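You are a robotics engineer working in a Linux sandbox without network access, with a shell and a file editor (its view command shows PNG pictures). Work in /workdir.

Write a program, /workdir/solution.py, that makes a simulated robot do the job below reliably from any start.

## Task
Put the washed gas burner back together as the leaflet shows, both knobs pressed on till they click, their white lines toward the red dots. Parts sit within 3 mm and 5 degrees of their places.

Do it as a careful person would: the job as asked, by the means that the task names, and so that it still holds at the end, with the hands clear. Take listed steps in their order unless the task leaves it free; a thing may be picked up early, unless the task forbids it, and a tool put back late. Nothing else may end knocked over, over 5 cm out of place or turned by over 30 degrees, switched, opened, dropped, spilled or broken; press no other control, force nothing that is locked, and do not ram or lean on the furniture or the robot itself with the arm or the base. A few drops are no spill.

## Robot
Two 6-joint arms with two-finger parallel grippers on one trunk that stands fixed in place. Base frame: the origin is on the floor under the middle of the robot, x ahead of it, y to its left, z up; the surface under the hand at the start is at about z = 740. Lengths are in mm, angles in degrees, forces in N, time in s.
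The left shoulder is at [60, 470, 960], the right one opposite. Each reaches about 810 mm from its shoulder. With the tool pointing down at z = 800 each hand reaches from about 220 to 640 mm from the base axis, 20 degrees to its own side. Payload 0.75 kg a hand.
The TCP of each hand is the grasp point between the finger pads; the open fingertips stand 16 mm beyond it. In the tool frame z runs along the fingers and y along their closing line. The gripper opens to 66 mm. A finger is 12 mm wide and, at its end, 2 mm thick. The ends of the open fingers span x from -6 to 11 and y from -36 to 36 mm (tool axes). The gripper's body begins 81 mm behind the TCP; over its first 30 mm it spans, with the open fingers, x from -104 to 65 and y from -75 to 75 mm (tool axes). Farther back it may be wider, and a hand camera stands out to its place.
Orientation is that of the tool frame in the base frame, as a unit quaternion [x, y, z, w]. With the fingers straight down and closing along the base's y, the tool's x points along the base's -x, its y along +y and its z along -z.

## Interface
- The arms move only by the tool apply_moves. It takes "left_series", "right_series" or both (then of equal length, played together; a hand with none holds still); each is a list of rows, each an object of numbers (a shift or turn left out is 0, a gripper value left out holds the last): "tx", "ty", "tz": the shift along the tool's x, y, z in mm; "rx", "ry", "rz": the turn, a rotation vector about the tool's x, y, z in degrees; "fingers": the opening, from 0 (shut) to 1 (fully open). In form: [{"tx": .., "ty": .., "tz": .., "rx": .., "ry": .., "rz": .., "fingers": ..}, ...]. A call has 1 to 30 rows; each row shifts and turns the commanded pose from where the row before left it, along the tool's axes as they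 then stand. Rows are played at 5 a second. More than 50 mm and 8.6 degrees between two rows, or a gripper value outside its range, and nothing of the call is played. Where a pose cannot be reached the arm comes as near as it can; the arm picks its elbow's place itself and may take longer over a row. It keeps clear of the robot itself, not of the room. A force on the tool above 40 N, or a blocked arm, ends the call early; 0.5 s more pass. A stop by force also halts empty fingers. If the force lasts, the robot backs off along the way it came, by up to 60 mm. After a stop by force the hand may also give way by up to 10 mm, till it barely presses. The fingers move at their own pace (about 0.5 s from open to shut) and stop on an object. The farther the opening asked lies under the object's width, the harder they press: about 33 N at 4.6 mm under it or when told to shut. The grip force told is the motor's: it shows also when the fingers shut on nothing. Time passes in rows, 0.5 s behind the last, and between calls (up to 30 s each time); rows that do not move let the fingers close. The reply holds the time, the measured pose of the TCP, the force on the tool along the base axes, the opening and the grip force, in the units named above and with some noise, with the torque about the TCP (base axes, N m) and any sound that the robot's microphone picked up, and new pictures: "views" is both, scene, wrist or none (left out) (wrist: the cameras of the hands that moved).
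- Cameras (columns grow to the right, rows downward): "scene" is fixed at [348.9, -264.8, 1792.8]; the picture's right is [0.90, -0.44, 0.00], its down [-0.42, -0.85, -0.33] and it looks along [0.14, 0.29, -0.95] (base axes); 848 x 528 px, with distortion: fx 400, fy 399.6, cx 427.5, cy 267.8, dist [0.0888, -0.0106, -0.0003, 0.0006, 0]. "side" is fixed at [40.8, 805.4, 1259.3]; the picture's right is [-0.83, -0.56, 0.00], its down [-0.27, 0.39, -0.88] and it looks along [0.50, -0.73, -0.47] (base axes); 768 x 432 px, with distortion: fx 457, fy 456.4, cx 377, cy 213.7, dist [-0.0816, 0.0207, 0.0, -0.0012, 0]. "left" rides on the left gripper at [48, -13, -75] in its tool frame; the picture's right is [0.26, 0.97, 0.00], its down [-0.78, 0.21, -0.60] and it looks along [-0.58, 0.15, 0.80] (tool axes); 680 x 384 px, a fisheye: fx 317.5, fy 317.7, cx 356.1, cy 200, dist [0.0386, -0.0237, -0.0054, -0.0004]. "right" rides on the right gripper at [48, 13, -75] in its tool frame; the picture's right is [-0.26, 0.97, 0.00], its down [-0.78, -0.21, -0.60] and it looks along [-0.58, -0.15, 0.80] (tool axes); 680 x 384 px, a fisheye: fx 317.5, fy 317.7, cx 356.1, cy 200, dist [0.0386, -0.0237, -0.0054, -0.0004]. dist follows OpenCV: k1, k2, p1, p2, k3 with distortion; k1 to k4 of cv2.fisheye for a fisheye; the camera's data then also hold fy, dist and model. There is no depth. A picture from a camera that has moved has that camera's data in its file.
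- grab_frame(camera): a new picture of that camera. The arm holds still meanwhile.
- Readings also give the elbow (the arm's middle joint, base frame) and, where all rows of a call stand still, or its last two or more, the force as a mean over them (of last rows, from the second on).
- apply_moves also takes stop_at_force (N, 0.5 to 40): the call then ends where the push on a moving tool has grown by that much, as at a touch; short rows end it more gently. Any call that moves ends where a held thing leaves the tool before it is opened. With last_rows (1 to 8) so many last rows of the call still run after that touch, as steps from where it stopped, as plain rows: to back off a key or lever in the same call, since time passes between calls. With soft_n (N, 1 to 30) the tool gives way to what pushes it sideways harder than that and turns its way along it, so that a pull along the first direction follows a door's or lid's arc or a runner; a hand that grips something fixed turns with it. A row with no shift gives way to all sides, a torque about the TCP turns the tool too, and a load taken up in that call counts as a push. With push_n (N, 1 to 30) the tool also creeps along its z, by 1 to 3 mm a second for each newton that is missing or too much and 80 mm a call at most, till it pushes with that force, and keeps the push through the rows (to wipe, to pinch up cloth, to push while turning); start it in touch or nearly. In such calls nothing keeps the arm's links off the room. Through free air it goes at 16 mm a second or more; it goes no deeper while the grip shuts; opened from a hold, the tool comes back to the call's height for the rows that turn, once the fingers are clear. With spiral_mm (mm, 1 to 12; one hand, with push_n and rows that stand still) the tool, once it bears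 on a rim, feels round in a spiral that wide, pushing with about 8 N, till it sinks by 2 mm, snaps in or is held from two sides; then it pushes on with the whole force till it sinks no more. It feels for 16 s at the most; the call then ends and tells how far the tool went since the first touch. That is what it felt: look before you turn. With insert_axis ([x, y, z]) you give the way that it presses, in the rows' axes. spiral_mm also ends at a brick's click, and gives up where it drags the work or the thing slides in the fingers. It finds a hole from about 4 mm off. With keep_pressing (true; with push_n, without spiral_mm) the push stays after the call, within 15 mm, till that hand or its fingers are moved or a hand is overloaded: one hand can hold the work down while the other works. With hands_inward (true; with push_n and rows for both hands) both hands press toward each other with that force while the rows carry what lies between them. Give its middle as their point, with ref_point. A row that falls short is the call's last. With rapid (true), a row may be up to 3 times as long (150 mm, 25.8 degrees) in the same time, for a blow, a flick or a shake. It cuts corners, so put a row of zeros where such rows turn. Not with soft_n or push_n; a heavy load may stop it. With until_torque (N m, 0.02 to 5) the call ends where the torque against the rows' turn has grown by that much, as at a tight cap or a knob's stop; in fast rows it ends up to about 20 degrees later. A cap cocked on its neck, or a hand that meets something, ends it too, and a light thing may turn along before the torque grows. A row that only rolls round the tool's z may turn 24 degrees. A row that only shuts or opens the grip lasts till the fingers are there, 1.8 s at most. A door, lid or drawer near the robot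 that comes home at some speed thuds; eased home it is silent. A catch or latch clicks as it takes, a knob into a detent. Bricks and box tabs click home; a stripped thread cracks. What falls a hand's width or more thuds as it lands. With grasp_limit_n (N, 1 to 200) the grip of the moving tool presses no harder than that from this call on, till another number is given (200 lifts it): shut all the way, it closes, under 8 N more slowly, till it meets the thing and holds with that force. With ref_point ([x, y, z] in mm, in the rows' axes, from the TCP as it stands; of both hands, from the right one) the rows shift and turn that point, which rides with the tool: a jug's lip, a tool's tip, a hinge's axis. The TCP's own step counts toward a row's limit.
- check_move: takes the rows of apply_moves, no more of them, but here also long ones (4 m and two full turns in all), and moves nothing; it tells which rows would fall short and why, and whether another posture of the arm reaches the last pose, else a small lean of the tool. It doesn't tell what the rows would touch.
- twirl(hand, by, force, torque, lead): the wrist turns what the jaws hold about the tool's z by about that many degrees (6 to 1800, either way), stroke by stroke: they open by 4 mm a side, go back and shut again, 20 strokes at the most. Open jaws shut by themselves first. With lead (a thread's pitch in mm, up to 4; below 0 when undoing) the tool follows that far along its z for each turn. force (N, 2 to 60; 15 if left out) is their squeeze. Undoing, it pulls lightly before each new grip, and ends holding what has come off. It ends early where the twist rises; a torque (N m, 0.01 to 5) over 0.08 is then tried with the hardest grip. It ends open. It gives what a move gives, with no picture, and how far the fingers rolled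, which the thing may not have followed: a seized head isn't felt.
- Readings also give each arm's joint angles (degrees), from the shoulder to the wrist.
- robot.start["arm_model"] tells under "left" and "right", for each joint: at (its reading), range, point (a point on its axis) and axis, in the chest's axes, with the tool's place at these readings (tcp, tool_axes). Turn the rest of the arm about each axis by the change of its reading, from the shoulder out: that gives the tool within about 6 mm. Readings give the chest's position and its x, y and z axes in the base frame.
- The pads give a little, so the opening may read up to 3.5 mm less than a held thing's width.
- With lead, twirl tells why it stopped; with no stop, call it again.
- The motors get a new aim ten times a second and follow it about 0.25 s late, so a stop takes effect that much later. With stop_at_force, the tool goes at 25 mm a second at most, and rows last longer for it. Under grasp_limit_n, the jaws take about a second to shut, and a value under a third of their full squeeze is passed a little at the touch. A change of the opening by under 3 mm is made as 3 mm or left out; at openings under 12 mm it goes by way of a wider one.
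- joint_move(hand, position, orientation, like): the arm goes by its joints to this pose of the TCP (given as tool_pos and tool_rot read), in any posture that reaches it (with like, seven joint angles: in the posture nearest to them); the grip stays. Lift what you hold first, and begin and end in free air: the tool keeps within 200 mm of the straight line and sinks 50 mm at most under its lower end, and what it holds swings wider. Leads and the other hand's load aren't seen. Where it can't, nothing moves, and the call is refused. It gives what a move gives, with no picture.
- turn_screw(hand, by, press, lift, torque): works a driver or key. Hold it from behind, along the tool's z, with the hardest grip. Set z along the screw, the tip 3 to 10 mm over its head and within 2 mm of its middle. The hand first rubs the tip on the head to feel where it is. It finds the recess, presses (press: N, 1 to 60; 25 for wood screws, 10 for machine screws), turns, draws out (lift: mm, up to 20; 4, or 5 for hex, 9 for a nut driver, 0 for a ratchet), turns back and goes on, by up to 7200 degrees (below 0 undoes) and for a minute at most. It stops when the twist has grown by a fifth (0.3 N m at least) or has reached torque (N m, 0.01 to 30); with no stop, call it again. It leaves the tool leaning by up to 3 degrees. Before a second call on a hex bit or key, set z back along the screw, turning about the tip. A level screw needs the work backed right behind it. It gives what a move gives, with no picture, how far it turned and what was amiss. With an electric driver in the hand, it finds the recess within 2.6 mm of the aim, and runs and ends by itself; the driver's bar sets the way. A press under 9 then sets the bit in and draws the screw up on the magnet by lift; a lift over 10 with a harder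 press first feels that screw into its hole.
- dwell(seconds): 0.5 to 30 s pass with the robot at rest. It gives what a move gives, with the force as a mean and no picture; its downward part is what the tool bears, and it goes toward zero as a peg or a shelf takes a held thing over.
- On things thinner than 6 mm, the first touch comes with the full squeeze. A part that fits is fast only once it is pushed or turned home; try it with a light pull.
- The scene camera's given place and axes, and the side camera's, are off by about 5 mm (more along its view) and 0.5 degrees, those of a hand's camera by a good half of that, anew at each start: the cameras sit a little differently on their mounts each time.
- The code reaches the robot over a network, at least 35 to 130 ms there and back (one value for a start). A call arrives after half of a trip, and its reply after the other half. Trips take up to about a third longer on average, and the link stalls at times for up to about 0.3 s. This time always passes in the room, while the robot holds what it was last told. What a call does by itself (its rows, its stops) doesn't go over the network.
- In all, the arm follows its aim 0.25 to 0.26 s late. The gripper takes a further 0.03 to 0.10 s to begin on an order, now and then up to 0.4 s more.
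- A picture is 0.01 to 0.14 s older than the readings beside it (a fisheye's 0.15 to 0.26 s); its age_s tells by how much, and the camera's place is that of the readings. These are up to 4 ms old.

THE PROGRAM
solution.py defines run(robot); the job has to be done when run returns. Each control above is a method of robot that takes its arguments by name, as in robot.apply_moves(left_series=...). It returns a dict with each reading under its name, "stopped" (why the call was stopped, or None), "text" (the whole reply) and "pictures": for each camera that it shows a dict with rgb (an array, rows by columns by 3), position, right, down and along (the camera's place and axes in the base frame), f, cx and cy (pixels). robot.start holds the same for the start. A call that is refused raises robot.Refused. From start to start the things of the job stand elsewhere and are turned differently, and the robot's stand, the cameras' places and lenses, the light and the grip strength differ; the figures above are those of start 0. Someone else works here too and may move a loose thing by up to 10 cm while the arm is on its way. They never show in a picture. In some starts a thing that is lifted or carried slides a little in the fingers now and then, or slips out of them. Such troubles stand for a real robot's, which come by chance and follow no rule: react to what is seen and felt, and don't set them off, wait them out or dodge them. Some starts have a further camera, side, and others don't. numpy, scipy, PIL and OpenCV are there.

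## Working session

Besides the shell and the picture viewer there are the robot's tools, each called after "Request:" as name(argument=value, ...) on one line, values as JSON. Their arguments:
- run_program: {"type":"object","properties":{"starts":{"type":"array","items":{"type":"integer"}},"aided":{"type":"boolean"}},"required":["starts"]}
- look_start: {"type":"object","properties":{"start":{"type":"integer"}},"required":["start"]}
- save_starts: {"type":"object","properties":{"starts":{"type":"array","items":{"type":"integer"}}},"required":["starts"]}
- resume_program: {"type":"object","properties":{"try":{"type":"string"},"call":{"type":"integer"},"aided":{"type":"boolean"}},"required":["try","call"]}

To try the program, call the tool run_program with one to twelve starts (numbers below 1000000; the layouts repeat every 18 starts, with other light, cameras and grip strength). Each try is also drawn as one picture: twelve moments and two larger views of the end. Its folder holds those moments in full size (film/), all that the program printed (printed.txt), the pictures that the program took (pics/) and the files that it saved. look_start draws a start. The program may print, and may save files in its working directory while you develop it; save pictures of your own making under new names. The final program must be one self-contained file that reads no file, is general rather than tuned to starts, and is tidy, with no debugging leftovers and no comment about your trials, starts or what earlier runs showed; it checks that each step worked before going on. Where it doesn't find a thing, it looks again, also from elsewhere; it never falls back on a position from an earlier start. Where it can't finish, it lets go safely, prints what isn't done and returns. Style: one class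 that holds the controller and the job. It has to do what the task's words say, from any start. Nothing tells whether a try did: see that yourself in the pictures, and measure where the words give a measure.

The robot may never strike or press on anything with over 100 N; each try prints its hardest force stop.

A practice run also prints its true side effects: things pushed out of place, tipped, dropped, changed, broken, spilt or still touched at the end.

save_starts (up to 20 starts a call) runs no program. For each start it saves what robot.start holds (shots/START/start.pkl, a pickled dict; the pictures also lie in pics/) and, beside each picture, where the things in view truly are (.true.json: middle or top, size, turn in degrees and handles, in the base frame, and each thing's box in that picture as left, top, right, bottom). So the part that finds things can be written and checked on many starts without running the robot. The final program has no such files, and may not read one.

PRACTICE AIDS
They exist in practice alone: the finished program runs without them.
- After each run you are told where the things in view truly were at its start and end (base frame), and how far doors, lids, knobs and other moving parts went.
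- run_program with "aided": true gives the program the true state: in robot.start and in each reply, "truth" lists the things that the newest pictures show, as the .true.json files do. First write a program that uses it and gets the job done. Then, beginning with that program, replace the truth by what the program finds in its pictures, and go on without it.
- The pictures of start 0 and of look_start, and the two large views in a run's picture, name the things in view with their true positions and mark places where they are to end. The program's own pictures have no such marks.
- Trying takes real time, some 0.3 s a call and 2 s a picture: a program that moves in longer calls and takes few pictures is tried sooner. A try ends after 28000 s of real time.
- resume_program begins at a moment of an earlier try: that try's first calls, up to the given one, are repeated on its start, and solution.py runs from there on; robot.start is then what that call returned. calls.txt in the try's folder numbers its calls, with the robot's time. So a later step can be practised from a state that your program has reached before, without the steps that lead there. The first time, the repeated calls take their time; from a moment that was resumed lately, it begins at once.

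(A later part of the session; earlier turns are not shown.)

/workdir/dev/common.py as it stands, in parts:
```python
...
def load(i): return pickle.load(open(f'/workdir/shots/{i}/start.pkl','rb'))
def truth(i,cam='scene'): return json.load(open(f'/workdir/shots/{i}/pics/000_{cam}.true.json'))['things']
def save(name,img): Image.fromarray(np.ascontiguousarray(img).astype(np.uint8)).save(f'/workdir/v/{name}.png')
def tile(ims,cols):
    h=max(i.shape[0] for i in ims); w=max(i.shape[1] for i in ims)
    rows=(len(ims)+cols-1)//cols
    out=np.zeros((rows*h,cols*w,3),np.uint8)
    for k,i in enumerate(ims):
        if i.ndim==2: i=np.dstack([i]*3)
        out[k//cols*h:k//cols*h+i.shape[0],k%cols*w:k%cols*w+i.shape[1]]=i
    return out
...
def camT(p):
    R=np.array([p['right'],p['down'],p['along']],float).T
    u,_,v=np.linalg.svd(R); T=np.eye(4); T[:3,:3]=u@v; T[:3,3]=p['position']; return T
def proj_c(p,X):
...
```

View /workdir/v/a.png

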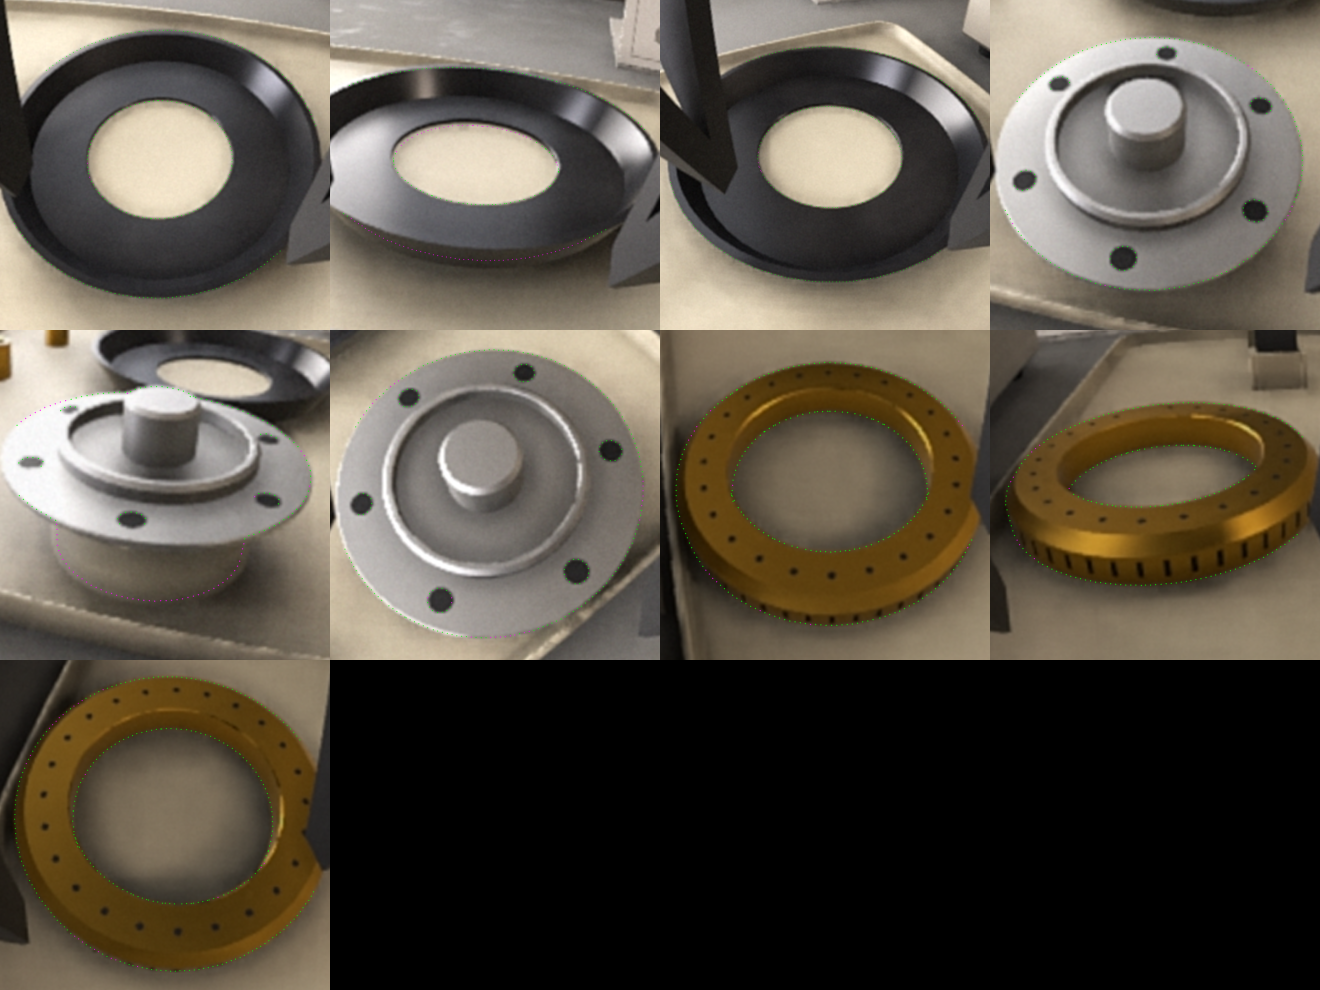

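```bash
mkdir -p /workdir/src && cd /workdir/src && cat > a_geometry.py <<'E'
"""Puts the washed gas burner back together in the order of its leaflet.

Lengths are in mm and angles in degrees. A pose is a 4 x 4 matrix, a twist is a shift followed by
a rotation vector, and the covariance of a pose is that of a twist in the thing's own axes.
Things are found and measured by laying the outlines of their shapes on the edges in a picture.
"""
from itertools import product
from types import SimpleNamespace as Record

import cv2
import numpy as np
from scipy.spatial import cKDTree
from scipy.spatial.transform import Rotation

# ------------------------------------------------------------------------------------------ poses


def shift(*xyz):
    xyz = np.asarray(xyz[0] if len(xyz) == 1 else xyz, float)
    pose = np.tile(np.eye(4), xyz.shape[:-1] + (1, 1))
    pose[..., :3, 3] = xyz
    return pose


def turn(axis, degrees):
    angle = np.radians(degrees)
    i, j = {'x': (1, 2), 'y': (2, 0), 'z': (0, 1)}[axis]
    pose = np.tile(np.eye(4), np.shape(angle) + (1, 1))
    pose[..., i, i] = pose[..., j, j] = np.cos(angle)
    pose[..., j, i], pose[..., i, j] = np.sin(angle), -np.sin(angle)
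    return pose


def twist(vector):
    vector = np.asarray(vector, float)
    pose = shift(vector[..., :3])
    pose[..., :3, :3] = Rotation.from_rotvec(vector[..., 3:], degrees=True).as_matrix()
    return pose


def untwist(pose):
    spin = Rotation.from_matrix(pose[..., :3, :3]).as_rotvec(degrees=True)
    return np.concatenate([pose[..., :3, 3], spin], -1)


def between(first, second):
    """The second pose in the axes of the first."""
    return np.linalg.inv(first) @ second


def apply(pose, points):
    """Points (n x 3) carried by one pose or by each of many."""
    return points @ np.swapaxes(pose[..., :3, :3], -1, -2) + pose[..., None, :3, 3]


def spread(sigmas, frame=np.eye(4)):
    """Covariance of a pose that is uncertain along and about the axes of a frame given in it."""
    carry = untwist(frame @ twist(1e-4 * np.diag(sigmas)) @ np.linalg.inv(frame)) / 1e-4
    return carry.T @ carry


def unit(vectors):
    return vectors / (np.linalg.norm(vectors, axis=-1, keepdims=True) + 1e-12)


def ramp(value, low, high):
    return np.clip((value - low) / (high - low), 0, 1)


def tilt(pose):
    return np.degrees(np.arccos(np.clip(pose[..., 2, 2], -1, 1)))


def heading(pose):
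    return np.degrees(np.arctan2(pose[1, 0] - pose[0, 1], pose[0, 0] + pose[1, 1]))


def pointing(yaw, lean):
    """A tool that points down, its camera at the rear, leaning forward along that yaw."""
    return turn('z', yaw) @ turn('y', 180 - np.asarray(lean, float))


# ------------------------------------------------------------------------------------------- arms

SHOULDERS = {'left': np.array([60., 470, 960]), 'right': np.array([60., -470, 960])}
JOINT_SIGNS = {'left': np.array([-1, 1, 1, -1, 1, -1]), 'right': np.ones(6)}
UPPER_ARM, ELBOW_OFFSET, FOREARM, HAND_LENGTH = 300, 59.55, 300, 199.8
LOWEST_JOINTS = np.array([-120, -70, 23, -115, 14, -168])
HIGHEST_JOINTS = np.array([120, 66, 155, 115, 122, 168])
JOINT_PLAY = np.array([0.15, 0.75, 0.35, 0.08, 0.15, 0.08])   # lag by friction, to either side
JOINT_STIFFNESS = np.array([43, 265, 227, 78, 37, 10.4])      # N m / rad

# The hand in the tool's axes. A finger's sections are z, x from, x to, y from and y to (outward
# from half the opening); the boxes of the body are x from, x to, half of y, z from and z to.
FINGER = np.array([(-82, -31, 28, 3, 27), (-58, -31, 33, 2.5, 27), (-46, -26, 33, 2, 27),
                   (-39, -22, 24, 2, 22), (0, -6, 13, 0.3, 7), (16, 0, 9.5, 0, 2)])
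HAND_BODY = np.array([(-35, 32, 75, -112, -74), (40, 64, 26, -100, -60),
                      (-104, -35, 26, -130, -82), (-42, 42, 40, -240, -110)])
PAD = shift(4, 0, 9)   # the place on the fingers that is laid against a part


def forward(hand, joints):
    q = np.moveaxis(joints, -1, 0)
    return (shift(SHOULDERS[hand]) @ turn('z', q[0]) @ turn('y', q[1])
            @ shift(ELBOW_OFFSET, 0, UPPER_ARM) @ turn('y', q[2]) @ shift(0, 0, FOREARM)
            @ turn('z', q[3]) @ turn('y', q[4]) @ turn('z', q[5]) @ shift(0, 0, HAND_LENGTH))


def backward(hand, tool):
    """Joint angles for tool poses; beyond reach the elbow comes out straight."""
    wrist = tool[..., :3, 3] - HAND_LENGTH * tool[..., :3, 2] - SHOULDERS[hand]
    x, y, z = np.moveaxis(wrist, -1, 0)
    upper, bend = np.hypot(UPPER_ARM, ELBOW_OFFSET), np.arctan2(ELBOW_OFFSET, UPPER_ARM)
    span = np.clip(np.linalg.norm(wrist, axis=-1), 50, upper + FOREARM - 1e-6)
    rise = np.arccos((upper ** 2 + span ** 2 - FOREARM ** 2) / (2 * upper * span))
    fold = np.arccos((span ** 2 - upper ** 2 - FOREARM ** 2) / (2 * upper * FOREARM))
    arm = np.degrees([np.arctan2(y, x), np.arctan2(np.hypot(x, y), z) - rise - bend, fold + bend])
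    rest = between(turn('z', arm[0]) @ turn('y', arm[1] + arm[2]), tool)
    return np.stack([*arm, np.degrees(np.arctan2(rest[..., 1, 2], rest[..., 0, 2])), tilt(rest),
                     np.degrees(np.arctan2(rest[..., 2, 1], -rest[..., 2, 0]))], -1)


def jacobian(hand, joints, point=np.zeros(3)):
    """How a point that rides with the tool moves with each joint, in mm a degree."""
    moved = apply(forward(hand, joints + 1e-3 * np.vstack([np.zeros(6), np.eye(6)])), point[None])
    return (moved[1:, 0] - moved[0]).T / 1e-3


def strain(joints):
    """How awkward a posture is; infinite where the arm cannot take it."""
    margin = np.minimum(joints - LOWEST_JOINTS, HIGHEST_JOINTS - joints)
    cost = (ramp(margin, 14, 0) ** 2).sum(-1) + (joints[..., 3] / 90) ** 2
    return np.where(margin.min(-1) > 0, cost + 0.3 * (joints[..., 5] / 150) ** 2, np.inf)


def clearance(tools, points, inner, outer, load=None):
    """The least gap between the points and the hand at each tool pose.

    The fingers count at all openings from inner to outer. A load is the pose of a held part in
    the tool's axes and the two corners of the box that it fills.
    """
    centres = tools[:, :3, 3]
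    near = np.all((points > centres.min(0) - 170) & (points < centres.max(0) + 170), 1)
    local = apply(np.linalg.inv(tools), np.vstack([points[near], (0, 0, 0)])).astype(np.float32)
    x, y, z = local[..., 0], np.abs(local[..., 1]), local[..., 2]
    x0, x1, _, y1 = (np.interp(z, FINGER[:, 0], column) for column in FINGER.T[1:])
    gap = np.maximum.reduce([x0 - x, x - x1, inner / 2 - y, y - y1 - outer / 2,
                             z - FINGER[-1, 0], FINGER[0, 0] - z])
    for x0, x1, half, z0, z1 in HAND_BODY:
        gap = np.minimum(gap, np.maximum.reduce([x0 - x, x - x1, y - half, z0 - z, z - z1]))
    if load is not None:
        pose, low, high = load
        own = apply(np.linalg.inv(pose), local)
        gap = np.minimum(gap, np.maximum(low - own, own - high).max(-1))
    return gap.min(1)


def hand_corners(opening):
    """The corners of the hand in the tool's axes, those of the fingertips last."""
    body = [(x, side * half, z) for x0, x1, half, z0, z1 in HAND_BODY
            for x, side, z in product((x0, x1), (1, -1), (z0, z1))]
    fingers = [(x, side * (opening / 2 + y1), z) for z, x0, x1, _, y1 in FINGER
               for x, side in product((x0, x1), (1, -1))]
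    return np.array(body + fingers)


E
cat > b_shapes.py <<'E'
# ----------------------------------------------------------------------------------------- shapes


def solid(rings, look, closed=False):
    """A mesh of quads through a stack of rings of points; look names its colour, if it counts."""
    count, size, _ = rings.shape
    i, j = np.mgrid[:count if closed else count - 1, :size]
    up, on = (i + 1) % count * size, (j + 1) % size
    quads = np.stack([i * size + j, i * size + on, up + on, up + j], -1).reshape(-1, 4)
    points = rings.reshape(-1, 3)
    corners = points[quads]
    normals = unit(np.cross(corners[:, 2] - corners[:, 0], corners[:, 3] - corners[:, 1]))
    faces = {(a, b): face for face, quad in enumerate(quads.tolist())
             for a, b in zip(quad, quad[1:] + quad[:1])}
    edges = [(a, b, face, faces[b, a]) for (a, b), face in faces.items()
             if a < b and (b, a) in faces]
    return Record(points=points, quads=quads, normals=normals, edges=np.array(edges), look=look)


def lathe(profile, look, at=(0, 0, 0), sides=32, hollow=False):
    """A round solid; its profile (radius, height) runs outward, up and inward again."""
    if not hollow:
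        profile = [(1e-3, profile[0][1]), *profile, (1e-3, profile[-1][1])]
    radius, height = np.array(profile, float).T[..., None]
    angle = np.arange(sides) * 2 * np.pi / sides
    radius = radius * (1 + (np.pi / sides) ** 2 / 3)
    rings = np.stack([radius * np.cos(angle), radius * np.sin(angle), height + 0 * angle], -1)
    return solid(rings + at, look, hollow)


def slab(sections, half, look, pose=np.eye(4)):
    """A plate in the x-z plane; each section is a left and a right corner (x, z), bottom first."""
    rings = np.array([[(a, -half, b), (c, -half, d), (c, half, d), (a, half, b)]
                      for a, b, c, d in sections], float)
    ends = [ring.mean(0) + 1e-3 * (ring - ring.mean(0)) for ring in rings[[0, -1]]]
    return solid(apply(pose, np.array([ends[0], *rings, ends[1]])), look)


def box(x0, x1, half, z0, z1, look, pose=np.eye(4)):
    return slab([(x0, z0, x1, z0), (x0, z1, x1, z1)], half, look, pose)


def dot(radius, at, look):
    return lathe([(radius, 0.1), (radius, 0.12)], look, at, 16)


def cloud(shape, spacing=6):
    """Points spread over the faces of a shape."""
    patches = []
    for mesh in shape:
        for a, b, c, d in mesh.points[mesh.quads]:
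            u, v = (np.linspace(0, 1, int(max(map(np.linalg.norm, sides)) / spacing * 1.5) + 2)
                    for sides in ((b - a, c - d), (d - a, c - b)))
            low, high = a + u[:, None] * (b - a), d + u[:, None] * (c - d)
            patches.append((low + v[:, None, None] * (high - low)).reshape(-1, 3))
    points = np.vstack(patches)
    points = points[np.argsort(-points[:, 2] - 0.1 * np.hypot(*points.T[:2]))]
    return points[np.unique(np.round(points / spacing), axis=0, return_index=True)[1]]


def grasps(contact, leans, yaws=(0, 180), about=(0,)):
    """Tool poses in a part's axes: one row for each lean and yaw about the contact frame.

    The columns are those that differ only by a turn of a round part about its own axis.
    """
    return np.array([[turn('z', angle) @ contact @ pointing(yaw, lean) @ np.linalg.inv(PAD)
                      for angle in about] for yaw in yaws for lean in leans])


def kind(name, shape, holds, **facts):
    """A kind of part. Each hold is a width, the room left beside it, and grasps."""
    points = cloud(shape, 4)
    rows = [(width, width + 2 * room, row) for width, room, table in holds for row in table]
    widths, openings, table = map(np.array, zip(*rows))
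    return Record(name=name, shape=shape, points=cloud(shape), skin=cKDTree(points),
                  low=points.min(0), high=points.max(0), widths=widths, openings=openings,
                  grasps=table, round=table.shape[1] > 1, **facts)


TABLE = 740.0          # heights in the robot's frame
TRAY_FLOOR = 744.0
PLATE = 809.5

# The base's axes start in the middle of the burner, on the plate; x leads away from the knobs.
SOCKETS = [turn('z', angle) @ shift(98, 0, 0) for angle in (45, 135, 315, 225)]
NOZZLES = [shift(0, y, 20.2) for y in (-15, 15)]
SPINDLES = [shift(-138, y, 0) for y in (-55, 55)]
BASE_BODY = [box(-170, 110, 115, -62, 0, None)]
BASE = [lathe([(35, 0), (35, 13.7), (32, 14), (32, 20.2)], None),
        *(box(-13.25, 13.25, 7.8, 0, 17.35, 'dark', at) for at in SOCKETS),
        *(lathe([(3.7, 0), (3.7, 10.7), (3.1, 11.3)], 'brass', at[:3, 3], 16) for at in NOZZLES),
        *(lathe([(2.85, 0), (2.85, 13.1), (2.25, 13.7)], 'brass', at[:3, 3], 16)
          for at in SPINDLES),
        *(dot(3.7, at[:3, 3] + (28, 0, 0), 'red') for at in SPINDLES),
        *(dot(1.7, (at @ turn('z', angle) @ shift(28.1, 0, 0))[:3, 3], 'dark')
          for at in SPINDLES for angle in (90, 135))]
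TRAY = [lathe([(0.01, 0), (0.01, 0.01)], None)]

ALL_ROUND = range(0, 360, 15)
LEANS = (-50, -35, -20, -10, 0, 10, 20, 28, 35, 42, 48, 54)


def round_hold(width, room, height):
    return width, room, grasps(shift(0, 0, height), LEANS, (0,), ALL_ROUND)


BOWL = kind('drip bowl',
            [lathe([(35.5, 0), (62.7, 0), (75, 15.6), (75, 17), (73, 17), (61.7, 2.4),
                    (35.5, 2.4)], 'dark', sides=48, hollow=True)],
            [(2, 4.5, grasps(shift(0, 70.2, 11.5) @ turn('x', -38), (-15, 0, 15),
                             about=ALL_ROUND))],
            entry=20.2)
TUBE = kind('mixer tube', [lathe([(7.2, 0), (7.9, 0.7), (7.9, 21.3), (7.2, 22)], 'brass', sides=24)],
            [round_hold(15.8, 6, 15.5)], entry=11.3)
HEAD = kind('burner head',
            [lathe([(32.8, 0), (32.8, 34.7), (50, 34.7), (50, 35.3), (33, 35.3), (33, 40), (32, 41),
                    (30, 41), (29, 40), (29, 35.3), (12.1, 35.3), (12.1, 52.1), (11.2, 53)],
                   'steel', sides=40),
             *(dot(3.7, turn('z', angle)[:3, 0] * 41.3 + (0, 0, 35.3), 'dark')
               for angle in range(0, 360, 60))],
            [round_hold(24.2, 6, 49)], entry=22)
RING = kind('flame ring',
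            [lathe([(33.3, 0), (51, 0), (51, 7.7), (46.9, 12.5), (33.3, 12.5)], 'brass', sides=48,
                   hollow=True)],
            [(17.7, 5, grasps(shift(0, 42.15, 11), LEANS, about=ALL_ROUND))], entry=6)
CROWN = kind('burner crown', [lathe([(19, 0), (19, 25.2), (18.2, 26)], 'brass')],
             [round_hold(38, 5, 20)], entry=17.7)
CAP = kind('burner cap',
           [lathe([(11.2, 0), (11.2, 7.9), (20.5, 7.9), (22, 9.4), (22, 14.3), (20.3, 16)],
                  'dark')],
           [round_hold(44, 6, 13)], entry=8)
PRONG = kind('pan prong',
             [slab([(-10, 0, 10, 0), (-10, 73.4, 10, 73.4), (-10, 73.41, 10, 87.8),
                    (-10, 73.42, 4.6, 93), (-10.01, 73.43, -10, 92.2), (-56, 80.7, -56, 89.6)],
                   4.35, 'dark')],
             [(8.7, 7, grasps(shift(-1, 0, 81), LEANS)),
              (8.7, 7, grasps(shift(-26, 0, 84), LEANS)),
              (20, 6, grasps(shift(0, 0, 46), (44, 50, 56, 62), (90, 270)))], entry=17.4)
KNOB = kind('knob',
            [lathe([(19, 0), (19, 3.9), (15.5, 4.9), (15, 21.1), (13.6, 24)], 'dark'),
             box(0.7, 13.6, 1.6, 24, 24.15, 'white')],
            [(30.5, 6, grasps(shift(0, 0, 15), LEANS, ALL_ROUND))], entry=13.7)

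E
cat > c_vision.py <<'E'
# ----------------------------------------------------------------------------------------- vision


def camera_pose(shot):
    pose = shift(shot['position'])
    left, _, right = np.linalg.svd(np.array([shot['right'], shot['down'], shot['along']]).T)
    pose[:3, :3] = left @ right
    return pose


def develop(shot, pose):
    """A picture ready for measuring, with its colours balanced and the camera's pose."""
    rgb = shot['rgb'].astype(np.float32)
    plain = rgb[(rgb.min(2) > 25) & (rgb.max(2) < 245)][::7]
    rgb /= np.median(plain / plain.mean(1, keepdims=True), 0)
    rgb = cv2.GaussianBlur(rgb, (0, 0), 0.6)
    free = np.zeros(rgb.shape[:2], np.uint8)
    free[4:-4, 4:-4] = 1
    fisheye = shot.get('model') == 'fisheye'
    if fisheye:
        rows, columns = np.indices(free.shape)
        free[np.hypot(columns - shot['cx'], rows - shot['cy']) > shot['f']] = 0
    return Record(rgb=rgb, tones=tones(rgb), free=free, pose=pose, fisheye=fisheye,
                  focal=np.array([shot['f'], shot.get('fy', shot['f'])]),
                  centre=np.array([shot['cx'], shot['cy']]),
                  bend=[float(k) for k in shot.get('dist', np.zeros(5))])


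def tones(rgb):
    """For each look, a measure that is high on things of that look."""
    red, green, blue = np.moveaxis(rgb, -1, 0)
    total = np.maximum(red + green + blue, 0) + 45
    brass = 3 * (0.6 * red + 0.4 * green - blue) / total
    dark = -np.log(total + 30) - np.minimum(brass, 0.35)
    return dict(dark=dark, white=-dark, brass=brass, steel=-2 * np.minimum(brass, 0.4),
                red=4 * (red - green) / total)


def project(picture, points):
    """The pixels of points that are given in the camera's axes."""
    x, y, z = np.moveaxis(points, -1, 0)
    k = picture.bend
    if picture.fisheye:
        radius = np.sqrt(x * x + y * y) + 1e-9
        angle = np.arctan2(radius, z)
        s = angle * angle
        scale = angle * (1 + s * (k[0] + s * (k[1] + s * (k[2] + s * k[3])))) / radius
        u, v = x * scale, y * scale
    else:
        z = np.maximum(z, 1)
        x, y = x / z, y / z
        s = np.minimum(x * x + y * y, 2.5)
        scale = 1 + s * (k[0] + s * (k[1] + s * k[4]))
        u = x * scale + 2 * k[2] * x * y + k[3] * (s + 2 * x * x)
        v = y * scale + 2 * k[3] * x * y + k[2] * (s + 2 * y * y)
    return np.stack([u, v], -1) * picture.focal + picture.centre


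def pixel(image, uv):
    column, row = np.moveaxis((uv + 0.5).astype(np.int32), -1, 0)
    return image[np.clip(row, 0, image.shape[0] - 1), np.clip(column, 0, image.shape[1] - 1)]


def mask_fingers(picture, mount, opening):
    """Takes what the fingers cover out of a hand's picture."""
    covered = np.zeros_like(picture.free)
    levels = np.union1d(FINGER[:, 0], np.arange(-70, 16, 10))
    sections = np.array([np.interp(levels, FINGER[:, 0], column) for column in FINGER.T]).T
    for side, k, part in product((1, -1), range(len(levels) - 1), range(4)):
        corners = [(x, side * (opening / 2 + y0 + (y1 - y0) * share / 4), z)
                   for z, x0, x1, y0, y1 in sections[k:k + 2]
                   for x, share in product((x0, x1), (part, part + 1))]
        uv = project(picture, apply(np.linalg.inv(mount), np.array(corners)))
        cv2.fillConvexPoly(covered, cv2.convexHull(np.round(uv).astype(np.int32)), 1)
    picture.free[cv2.dilate(covered, np.ones((9, 9), np.uint8)) > 0] = 0


def hides(mesh, eye, points, slack=0.0):
    """Which of the points the mesh hides from the eye."""
    corners, rays = mesh.points - eye, points - eye
    middle = corners.mean(0)
    radius = np.linalg.norm(corners - middle, axis=1).max()
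    near = np.linalg.norm(np.cross(unit(rays), middle), axis=1) < radius
    if near.any():
        depth = np.sum(mesh.normals * corners[mesh.quads[:, 0]], 1)
        quads, rays = corners[mesh.quads[depth < 0]], rays[near]
        walls = np.cross(quads, np.roll(quads, -1, 1))
        hit = rays @ mesh.normals[depth < 0].T < depth[depth < 0] - slack
        for k in range(4):
            hit &= rays @ walls[:, k].T <= 0
        near[near] = hit.any(1)
    return near


def outline(picture, shape, pose, spacing=3.0, others=()):
    """Points on the outline of a shape at a pose, with the way outward at each of them.

    The others are pairs of a shape and its pose that may stand in front of it.
    """
    eye, step = between(pose, picture.pose)[:3, 3], spacing / picture.focal[0]
    found = []
    for index, mesh in enumerate(shape):
        if mesh.look:
            front = np.sum(mesh.normals * (eye - mesh.points[mesh.quads[:, 0]]), 1) > 0
            edges = mesh.edges[front[mesh.edges[:, 2]] != front[mesh.edges[:, 3]]]
            a, b = mesh.points[np.where(front[edges[:, 2:3]], edges[:, :2], edges[:, 1::-1]).T]
            lengths = np.linalg.norm(unit(a - eye) - unit(b - eye), axis=1)
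            ends = np.cumsum(lengths)
            along = np.arange(step / 2, lengths.sum(), step)
            k = np.minimum(np.searchsorted(ends, along), len(ends) - 1)
            points = b[k] + (a - b)[k] * ((ends[k] - along) / lengths[k])[:, None]
            found.append((points, unit(np.cross((b - a)[k], eye - points)), np.full(len(k), index)))
    points, outward, meshes = map(np.concatenate, zip(*found))
    looks = np.array([str(mesh.look) for mesh in shape])[meshes]
    beside = points + outward * np.linalg.norm(points - eye, axis=1)[:, None] * 1.2 / picture.focal[0]
    keep = np.ones(len(points), bool)
    for mesh in shape:
        reach = np.where(looks == mesh.look, 3, 1)[:, None]
        keep &= ~hides(mesh, eye, eye + (beside - eye) * reach, 0.3)
    for other, at in others:
        into = between(at, pose)
        for mesh in other:
            keep &= ~hides(mesh, apply(into, eye[None])[0], apply(into, beside), 0.3)
    return Record(points=points[keep], outward=outward[keep], meshes=meshes[keep],
                  looks=looks[keep])


def subset(samples, keep):
    return Record(**{name: values[keep] for name, values in vars(samples).items()})


def contrast(picture, samples, poses, probe):
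    """How each outline point stands out at each of many poses, from -1 to 1; NaN where unseen."""
    views = between(picture.pose, poses)
    inner, outer = (project(picture, apply(views, samples.points + way * samples.outward))
                    for way in (-probe, probe))
    result = np.zeros(inner.shape[:2], np.float32)
    for look in set(samples.looks):
        own, tone = samples.looks == look, picture.tones[look]
        result[:, own] = pixel(tone, inner[:, own]) - pixel(tone, outer[:, own])
    seen = pixel(picture.free, inner) & pixel(picture.free, outer)
    return np.where(seen, np.clip(result / 0.35, -1, 1), np.nan)


def agreement(contrasts):
    """The mean contrast of an outline, lowered where much of it is unseen."""
    seen = np.isfinite(contrasts).sum(1)
    return np.nansum(contrasts, 1) / (0.7 * seen + 0.3 * contrasts.shape[1] + 1e-9)


def nearest_edges(picture, uv, normals, looks, reach):
    """How far along each normal the fitting edge lies, in pixels, and how strong it is."""
    offsets = np.arange(-reach - 3, reach + 3.01, 0.25)
    lines = (uv[:, None] + normals[:, None] * offsets[:, None]).astype(np.float32)
    across = (normals[:, None, ::-1] * (0.8, -0.8)).astype(np.float32)
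    rgb = sum(cv2.remap(picture.rgb, lines + k * across, None, cv2.INTER_CUBIC)
              for k in (-1, 0, 1)) / 3
    tone, offsets = tones(rgb), offsets[10:-10]

    def at(values, k):
        return values[:, 10 + k:values.shape[1] - 10 + k]

    def drop(look):
        return at(tone[look], -5) - at(tone[look], 5)

    slope = np.linalg.norm(at(rgb, -3) - at(rgb, 3), axis=2)
    slope /= 0.577 * rgb.sum(2).mean(1, keepdims=True) + 25
    behind, inside = at(tone['brass'], 7), np.maximum(at(tone['brass'], -5), at(tone['brass'], -10))
    gates = dict(dark=0.25 + 0.75 * ramp(drop('dark'), -0.03, 0.08),
                 brass=ramp(behind, 0.65, 0.35) * (0.3 + 0.7 * ramp(inside - behind, 0, 0.2)),
                 red=ramp(drop('red'), 0, 0.16), white=ramp(drop('white'), 0, 0.2),
                 steel=0.5 + 0.5 * ramp(drop('steel'), -0.04, 0.12))
    gate = sum(values * (looks == look)[:, None] for look, values in gates.items())
    merit = np.sqrt(np.minimum(slope, 0.35)) * gate * np.exp(-0.5 * (offsets / reach) ** 2)
    merit = merit[:, 1:-1] * (slope[:, 1:-1] >= slope[:, :-2]) * (slope[:, 1:-1] > slope[:, 2:])
    i, j = np.arange(len(uv)), merit.argmax(1) + 1
    before, peak, after = slope[i, j - 1], slope[i, j], slope[i, j + 1]
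    fine = np.clip(0.5 * (before - after) / (before - 2 * peak + after - 1e-9), -1, 1)
    return offsets[j] + 0.25 * fine, peak * gate[i, j] * (merit.max(1) > 0)


def flow(picture, pose, points):
    """The pixels of a thing's points, and how they move with each component of a twist."""
    poses = between(picture.pose, pose) @ twist(1e-2 * np.vstack([np.zeros(6), np.eye(6)]))
    uv = project(picture, apply(poses, points))
    return uv[0], np.moveaxis(uv[1:] - uv[0], 0, -1) / 1e-2


def fit(picture, shape, expected, cov, start=None, others=(), reaches=(5, 3, 2, 1.5)):
    """The pose that best agrees both with the picture and with what was expected.

    The quality is the share of the visible outline that lies on an edge.
    """
    pose, prior = expected if start is None else start, np.linalg.inv(cov)
    for reach in reaches:
        samples = outline(picture, shape, pose, others=others)
        uv, motion = flow(picture, pose, samples.points)
        keep = pixel(picture.free, uv) > 0
        if keep.sum() < 8:
            return Record(pose=expected, cov=cov, quality=0.0, count=0)
        samples, uv, motion = subset(samples, keep), uv[keep], motion[keep]
        sight = samples.points - between(pose, picture.pose)[:3, 3]
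        tangents = unit((motion[..., :3] @ np.cross(sight, samples.outward)[..., None])[..., 0])
        normals = tangents[:, ::-1] * (1, -1)
        rates = (normals[:, None] @ motion)[:, 0]
        way = np.sign(np.sum(rates[:, :3] * samples.outward, 1))[:, None]
        normals, rates = normals * way, rates * way
        offsets, strength = nearest_edges(picture, uv, normals, samples.looks, reach)
        step, away = np.zeros(6), untwist(between(expected, pose))
        for _ in range(6):
            misses = offsets - rates @ step
            weights = ramp(strength, 0.03, 0.15) / (1 + (misses / (0.3 * reach)) ** 2) ** 2
            info = rates.T @ (rates * weights[:, None])
            step = np.linalg.solve(info + prior, rates.T @ (weights * offsets) - prior @ away)
        pose = pose @ twist(step)
    misses = offsets - rates @ step
    good = (np.abs(misses) < 1) & (strength > 0.05)
    return Record(pose=pose, cov=np.linalg.inv(info + prior), quality=good.mean(), count=len(good),
                  info=info, pull=rates.T @ (weights * misses), uv=uv + normals * (rates @ step)[:, None], good=good)


def match_marks(picture, shape, expected, cov, start, others=()):
    """Moves a pose so that each separate mark of the shape lands on its match nearby."""
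    pose, prior = start, np.linalg.inv(cov)
    for span in (14, 7):
        samples = outline(picture, shape, pose, 2, others)
        uv, motion = flow(picture, pose, samples.points)
        normals = 1.5 * unit((motion[..., :3] @ samples.outward[..., None])[..., 0])
        moves = np.array(list(product(range(-span, span + 1), repeat=2)))
        marks = []
        for mesh in set(samples.meshes):
            own = (samples.meshes == mesh) & (pixel(picture.free, uv) > 0)
            if own.sum() >= 8 and np.linalg.norm(normals[own].mean(0)) < 0.5:
                tone, moved = picture.tones[shape[mesh].look], uv[own] + moves[:, None]
                steps = pixel(tone, moved - normals[own]) - pixel(tone, moved + normals[own])
                merit = np.clip(steps, -0.3, 0.3).mean(1)
                if merit.max() > 0.08:
                    marks.append(np.r_[samples.points[own].mean(0), moves[merit.argmax()]])
        if len(marks) < 2:
            break
        centres, moves = np.hsplit(np.array(marks), [3])
        seen = flow(picture, pose, centres)[0] + moves
        for scale in (10, 8, 6, 4, 3, 2, 2):
            uv, motion = flow(picture, pose, centres)
            rates = motion.reshape(-1, 6)
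            weights = np.repeat(1 / (1 + np.sum((seen - uv) ** 2, 1) / scale ** 2), 2)
            pull = rates.T @ (weights * (seen - uv).ravel()) - prior @ untwist(between(expected, pose))
            pose = pose @ twist(np.linalg.solve(rates.T @ (rates * weights[:, None]) + prior, pull))
    return pose


def scan(picture, shape, stances, centre, extent, step, count=4):
    """The best places for a shape within a rectangle, as pairs of agreement and pose.

    A stance is the shape's pose at x = y = 0, which gives its height and how it is turned.
    """
    axes = (np.arange(c - e, c + e + 1, step) for c, e in zip(centre, extent))
    spots = np.stack(np.meshgrid(*axes, [stances[0][2, 3]]), -1).reshape(-1, 3)
    uv = project(picture, apply(np.linalg.inv(picture.pose), spots))
    spots = spots[np.all((uv > -30) & (uv < np.array(picture.free.shape[::-1]) + 30), 1)]
    cells = np.round(unit(spots - picture.pose[:3, 3]) / 0.2) @ (1, 100, 0)
    size = np.ptp(np.vstack([mesh.points for mesh in shape]), axis=0).max()
    found = []
    for cell, stance in product(np.unique(cells), stances):
        poses = shift(spots[cells == cell] * (1, 1, 0)) @ stance
        middle = shift(*spots[cells == cell].mean(0)[:2], 0) @ stance
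        grain = np.linalg.norm((middle - picture.pose)[:3, 3]) / picture.focal[0]
        samples = outline(picture, shape, middle, max(1.5, size / grain / 20))
        probe = max(0.8 * step, 1.2 * grain)
        for share, kept in ((max(1, len(samples.points) // 9), 60), (1, 12)):
            merit = agreement(contrast(picture, subset(samples, np.s_[::share]), poses, probe))
            best = np.argsort(-merit)[:max(kept, len(merit) // 12)]
            poses = poses[best]
        found += zip(merit[best], poses)
    places = []
    for merit, pose in sorted(found, key=lambda place: -place[0])[:400]:
        if all(np.linalg.norm((pose - other)[:2, 3]) > 0.4 * size for _, other in places):
            places.append((merit, pose))
    return places[:count]


E
cat > ../dev/lib.py <<'E'
import sys,pickle,glob,time,json,os
import numpy as np,cv2
from PIL import Image
np.set_printoptions(precision=2,suppress=True,linewidth=190)
exec(''.join(open(f).read() for f in sorted(glob.glob('/workdir/src/[a-d]_*.py'))))
from common import load,truth,save,tile,runlog,pics
def reading(L,i):
    while 'left_tool_pos' not in L[i][2]: i-=1
    return L[i][2]
def toolpose(r,h):
    T=shift(r[h+'_tool_pos']); T[:3,:3]=Rotation.from_quat(r[h+'_tool_rot']).as_matrix(); return T
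def show(pic,fits=(),z=1,gamma=0.7,mask=True):
    im=(255*np.clip(pic.rgb/255.,0,1)**gamma).astype(np.uint8)
    if mask: im[cv2.Canny(pic.free*255,50,100)>0]=(0,128,255)
    im=cv2.resize(im,None,fx=z,fy=z,interpolation=cv2.INTER_CUBIC)
    for f in fits:
        if f.count:
            for u,g in zip(f.uv,f.good):
                x,y=np.round((u+0.5)*z-0.5).astype(int); cv2.circle(im,(int(x),int(y)),0 if z<3 else 1,(0,255,0) if g else (255,0,255),-1)
    return im
def overlay(im,pic,shape,pose,z=1,col=(0,255,0)):
    S=outline(pic,shape,pose,2); uv=project(pic,apply(between(pic.pose,pose),S.points))
    for u in uv:
        x,y=np.round((u+0.5)*z-0.5).astype(int); cv2.circle(im,(int(x),int(y)),0,col,-1)
NAMES={'drip bowl':BOWL,'mixer tube':TUBE,'burner head':HEAD,'flame ring':RING,'burner crown':CROWN,'burner cap':CAP,'pan prong':PRONG,'gas knob':KNOB}
def true_things(TH):
    out=[];B=None
    for t in TH:
        n=t['name']
        if n=='boiling ring': B=shift(*t['centre'][:2],PLATE)@turn('z',t['yaw']+90)@shift(19,0,0)
        elif n in NAMES:
            k=NAMES[n]; T=shift(*t['centre'][:2],t['foot_top_z'][0])@turn('z',t['yaw']+(90 if k is KNOB else 0))
            if k is PRONG: T=shift(*t['centre'][:2],744)@turn('z',t['yaw'])@shift(23,0,0)
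            out.append((k,T))
    return B,out
E
cd ../dev; cat > t_scan.py <<'E'
from lib import *
ims=[]
for i in range(18):
    s=load(i)['pictures']['scene']; pic=develop(s,camera_pose(s)); B,TH=true_things(truth(i)); im=show(pic,mask=False,z=2)
    t=time.time(); pl=scan(pic,BASE,[shift(0,0,PLATE)@turn('z',a) for a in range(-15,16,5)],(500,0),(200,260),4)
    print(i,'base %.1fs'%(time.time()-t),[(round(float(m),2),(p-B)[:2,3].round().tolist()) for m,p in pl[:2]])
    overlay(im,pic,BASE,pl[0][1],2); off=(pl[0][1]-B)[:2,3]
    for k in NAMES.values():
        n=sum(a is k for a,_ in TH); t=time.time()
        st=[shift(0,0,744)@turn('z',a) for a in ((-100,-90,-80) if k is PRONG else (0,))]
        pl=scan(pic,k.shape[:1],st,(500,(1 if k in(BOWL,TUBE,HEAD,KNOB) else -1)*270),(250,290),5 if k in(BOWL,HEAD,RING) else 3,n+1)
        d=[min(np.linalg.norm((p-T)[:2,3]-off) for a,T in TH if a is k) for m,p in pl]
        print('    %-12s %.1fs'%(k.name,time.time()-t),' '.join('%.2f/%d'%(m,x) for (m,p),x in zip(pl,d)),end='')
        for m,p in pl[:n]: overlay(im,pic,k.shape,p,2)
    print()
E
python t_scan.py
```

```text
0 base 0.4s [(0.57, [-1.0, 10.0]), (0.37, [155.0, 138.0])]
    drip bowl    0.0s 0.98/1 0.30/381    mixer tube   0.1s 1.00/2 0.99/0 0.60/6    burner head  0.0s 0.50/2 0.24/252    flame ring   0.0s 1.00/3 0.21/77    burner crown 0.1s 0.99/0 0.34/143    burner cap   0.1s 1.00/1 0.99/336    pan prong    0.2s 1.00/0 0.98/0 0.98/0 0.97/0 0.62/315    knob         0.1s 0.79/0 0.75/259 0.71/445
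1 base 0.4s [(0.57, [-2.0, -3.0]), (0.33, [10.0, -279.0])]
    drip bowl    0.0s 0.41/3 0.34/195    mixer tube   0.1s 0.96/2 0.96/4 0.45/335    burner head  0.0s 0.51/0 0.35/317    flame ring   0.0s 0.46/7 0.23/79    burner crown 0.1s 0.99/3 0.39/93    burner cap   0.1s 0.99/348 0.71/4    pan prong    0.2s 0.91/3 0.90/4 0.90/6 0.86/6 0.55/107    knob         0.1s 0.64/297 0.60/396 0.55/545
2 base 0.4s [(0.67, [-6.0, -22.0]), (0.3, [-210.0, 114.0])]
    drip bowl    0.0s 0.99/5 0.33/293    mixer tube   0.1s 0.95/3 0.92/2 0.41/10    burner head  0.0s 0.36/7 0.18/233    flame ring   0.0s 1.00/1 0.15/78    burner crown 0.1s 0.98/2 0.34/188    burner cap   0.1s 1.00/3 0.54/131    pan prong    0.2s 0.83/4 0.81/2 0.74/2 0.74/2 0.54/235    knob         0.1s 1.00/5 0.94/4 0.62/298
3 base 0.3s [(0.7, [2.0, 4.0]), (0.3, [138.0, 8.0])]
    drip bowl    0.0s 1.00/2 0.29/272    mixer tube   0.1s 0.93/5 0.92/5 0.50/379    burner head  0.0s 0.35/7 0.27/187    flame ring   0.0s 0.68/5 0.18/78    burner crown 0.1s 0.99/1 0.52/130    burner cap   0.1s 0.72/500 0.65/125    pan prong    0.2s 0.88/5 0.85/2 0.83/5 0.83/2 0.73/229    knob         0.1s 0.99/2 0.85/4 0.69/383
4 base 0.4s [(0.62, [-2.0, -12.0]), (0.33, [122.0, 144.0])]
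    drip bowl    0.0s 1.00/2 0.30/291    mixer tube   0.1s 0.95/1 0.94/0 0.47/461    burner head  0.0s 0.22/23 0.19/161    flame ring   0.0s 0.47/2 0.24/498    burner crown 0.1s 0.61/3 0.42/144    burner cap   0.1s 0.99/367 0.61/4    pan prong    0.2s 0.77/6 0.75/4 0.71/3 0.67/2 0.58/114    knob         0.1s 0.98/2 0.95/2 0.57/393
5 base 0.4s [(0.8, [12.0, 10.0]), (0.38, [-144.0, 130.0])]
    drip bowl    0.0s 0.81/8 0.23/304    mixer tube   0.1s 1.00/5 1.00/3 0.40/342    burner head  0.0s 0.23/117 0.21/64    flame ring   0.0s 0.37/1 0.18/78    burner crown 0.1s 0.38/180 0.33/187    burner cap   0.1s 0.66/2 0.50/309    pan prong    0.2s 0.88/0 0.77/2 0.67/3 0.54/8 0.53/233    knob         0.1s 1.00/1 0.94/4 0.63/167
6 base 0.3s [(0.79, [-1.0, 4.0]), (0.35, [119.0, 156.0])]
    drip bowl    0.0s 0.96/3 0.28/216    mixer tube   0.1s 0.91/2 0.90/3 0.41/284    burner head  0.0s 0.34/4 0.31/125    flame ring   0.0s 1.00/3 0.12/138    burner crown 0.1s 0.94/3 0.32/163    burner cap   0.1s 1.00/4 0.64/461    pan prong    0.2s 0.89/1 0.89/4 0.84/4 0.84/4 0.53/219    knob         0.1s 1.00/4 0.98/4 0.62/97
7 base 0.3s [(0.62, [2.0, -13.0]), (0.31, [-126.0, -201.0])]
    drip bowl    0.0s 0.60/6 0.26/199    mixer tube   0.1s 1.00/3 0.96/2 0.45/8    burner head  0.0s 0.26/2 0.20/332    flame ring   0.0s 0.64/4 0.23/78    burner crown 0.1s 0.36/180 0.36/139    burner cap   0.1s 0.96/357 0.63/437    pan prong    0.2s 0.79/3 0.79/4 0.59/4 0.53/172 0.53/124    knob         0.1s 0.94/3 0.57/459 0.56/468
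8 base 0.3s [(0.5, [-20.0, 2.0]), (0.32, [-4.0, -282.0])]
    drip bowl    0.0s 0.76/1 0.33/103    mixer tube   0.1s 0.96/4 0.79/6 0.56/312    burner head  0.0s 0.64/1 0.28/239    flame ring   0.0s 0.37/4 0.22/79    burner crown 0.1s 0.92/5 0.36/100    burner cap   0.1s 0.98/318 0.78/8    pan prong    0.2s 0.92/6 0.90/5 0.90/7 0.89/6 0.50/147    knob         0.1s 0.95/3 0.94/3 0.66/295
9 base 0.4s [(0.63, [2.0, -13.0]), (0.33, [-142.0, 263.0])]
    drip bowl    0.0s 0.90/7 0.26/319    mixer tube   0.1s 0.95/5 0.77/3 0.64/8    burner head  0.0s 0.25/75 0.18/46    flame ring   0.0s 0.69/4 0.23/75    burner crown 0.1s 0.99/2 0.38/139    burner cap   0.1s 0.99/4 0.71/428    pan prong    0.2s 0.93/1 0.89/3 0.87/3 0.77/1 0.59/148    knob         0.1s 0.95/6 0.94/5 0.68/435
10 base 0.3s [(0.53, [7.0, 1.0]), (0.35, [-41.0, -151.0])]
    drip bowl    0.0s 0.66/6 0.28/106    mixer tube   0.1s 0.96/6 0.41/4 0.40/18    burner head  0.0s 0.50/2 0.24/176    flame ring   0.0s 0.88/4 0.16/79    burner crown 0.1s 0.58/1 0.41/161    burner cap   0.1s 0.99/4 0.73/439    pan prong    0.2s 0.94/4 0.94/6 0.92/6 0.89/4 0.58/115    knob         0.1s 0.98/3 0.71/272 0.70/25
11 base 0.3s [(0.84, [5.0, 3.0]), (0.29, [17.0, -289.0])]
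    drip bowl    0.0s 1.00/2 0.29/183    mixer tube   0.1s 0.97/1 0.92/2 0.51/448    burner head  0.0s 0.35/2 0.27/61    flame ring   0.0s 0.44/1 0.18/78    burner crown 0.1s 0.97/1 0.46/176    burner cap   0.1s 1.00/1 1.00/339    pan prong    0.2s 0.85/8 0.84/0 0.82/0 0.82/5 0.65/257    knob         0.1s 1.00/2 0.90/2 0.61/322
12 base 0.3s [(0.76, [-8.0, 1.0]), (0.37, [-8.0, -131.0])]
    drip bowl    0.0s 0.98/2 0.31/91    mixer tube   0.1s 1.00/4 0.99/4 0.55/6    burner head  0.0s 0.27/350 0.23/325    flame ring   0.0s 0.67/1 0.17/135    burner crown 0.1s 0.55/9 0.44/8    burner cap   0.1s 0.97/322 0.77/315    pan prong    0.1s 0.86/1 0.86/3 0.85/2 0.83/2 0.57/269    knob         0.1s 1.00/5 0.94/5 0.77/515
13 base 0.4s [(0.76, [4.0, -8.0]), (0.29, [8.0, -152.0])]
    drip bowl    0.0s 0.96/0 0.28/223    mixer tube   0.1s 0.96/3 0.94/3 0.42/349    burner head  0.0s 0.36/4 0.23/210    flame ring   0.0s 1.00/5 0.12/188    burner crown 0.1s 0.98/5 0.37/189    burner cap   0.1s 0.97/5 0.58/289    pan prong    0.2s 1.00/2 1.00/3 0.84/50 0.78/2 0.77/52    knob         0.1s 0.98/1 0.92/3 0.61/398
14 base 0.4s [(0.76, [7.0, -1.0]), (0.27, [75.0, -285.0])]
    drip bowl    0.0s 0.92/2 0.39/210    mixer tube   0.1s 0.98/8 0.93/2 0.79/332    burner head  0.0s 0.44/4 0.24/339    flame ring   0.0s 0.58/10 0.21/512    burner crown 0.1s 0.99/7 0.38/161    burner cap   0.1s 1.00/384 0.51/278    pan prong    0.2s 0.94/8 0.91/8 0.88/9 0.83/10 0.62/264    knob         0.1s 0.73/2 0.63/37 0.60/441
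15 base 0.3s [(0.94, [-2.0, 3.0]), (0.3, [-130.0, -141.0])]
    drip bowl    0.0s 1.00/5 0.23/253    mixer tube   0.1s 1.00/384 1.00/2 0.98/2    burner head  0.0s 0.50/5 0.18/181    flame ring   0.0s 1.00/2 0.15/80    burner crown 0.1s 0.99/3 0.33/213    burner cap   0.1s 0.99/347 0.94/1    pan prong    0.2s 0.90/4 0.88/4 0.85/3 0.81/3 0.62/62    knob         0.1s 0.99/1 0.91/2 0.61/257
16 base 0.4s [(0.63, [7.0, -1.0]), (0.31, [247.0, -85.0])]
    drip bowl    0.0s 1.00/0 0.24/110    mixer tube   0.1s 0.97/5 0.95/5 0.83/453    burner head  0.0s 0.48/3 0.16/333    flame ring   0.0s 1.00/2 0.20/78    burner crown 0.1s 0.96/1 0.31/93    burner cap   0.1s 0.99/346 0.92/0    pan prong    0.2s 0.84/3 0.83/1 0.81/1 0.81/2 0.48/217    knob         0.1s 0.94/3 0.91/4 0.64/310
17 base 0.3s [(0.79, [-1.0, -9.0]), (0.3, [95.0, -205.0])]
    drip bowl    0.0s 0.88/1 0.31/148    mixer tube   0.1s 1.00/5 0.98/2 0.36/10    burner head  0.0s 0.19/459 0.19/310    flame ring   0.0s 1.00/1 0.21/78    burner crown 0.1s 0.98/2 0.34/139    burner cap   0.1s 0.63/2 0.59/272    pan prong    0.2s 0.91/0 0.89/1 0.87/2 0.86/3 0.71/282    knob         0.1s 0.95/6 0.63/340 0.60/232
```

```bash
cd /workdir/dev; cat > t_h.py <<'E'
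from lib import *
ims=[]
for i in (12,15,16,14,8,3,13,0):
    s=load(i)['pictures']['scene']; pic=develop(s,camera_pose(s)); B,TH=true_things(truth(i))
    T=[T for k,T in TH if k is HEAD][0]; u=project(pic,apply(between(pic.pose,T),np.array([[0,0,30.]])))[0].astype(int)
    c=lambda im: cv2.resize(im[max(u[1]-45,0):u[1]+45,u[0]-45:u[0]+45],None,fx=2.4,fy=2.4,interpolation=cv2.INTER_CUBIC)
    ims+=[c(s['rgb']),c(np.clip(128+pic.tones['brass']*400,0,255).astype(np.uint8))]
save('a',tile(ims,6))
E
python t_h.py
```

```text
(no output)
```

View /workdir/v/a.png

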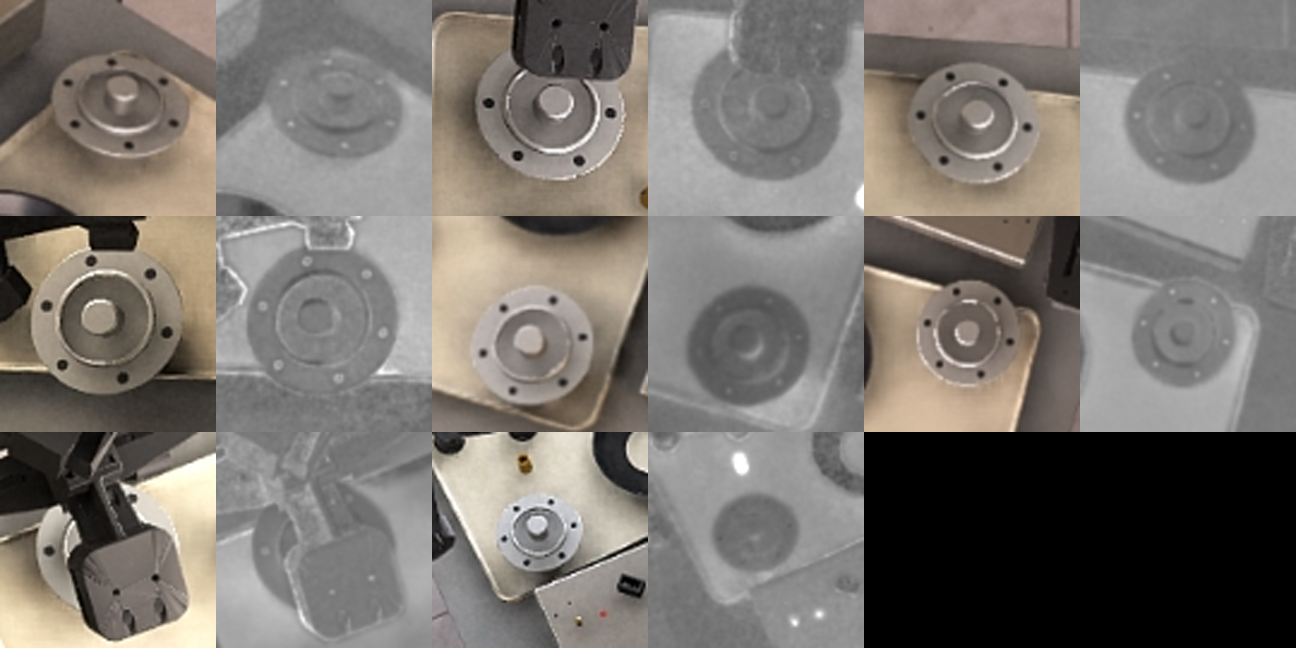

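```bash
cd /workdir/dev; cat > t_l.py <<'E'
from lib import *
print([i for i in range(18) if 'side' in load(i)['pictures']])
ims=[]
for i in (12,2):
    P=load(i)['pictures']; ims+=[P['scene']['rgb']]+([P['side']['rgb']] if 'side' in P else [P['left']['rgb']])
save('a',tile(ims,2))
E
python t_l.py
```

```text
[0, 1, 2, 3, 4, 5, 6, 7, 8, 9, 10, 11, 12, 13, 14, 15, 16, 17]
```

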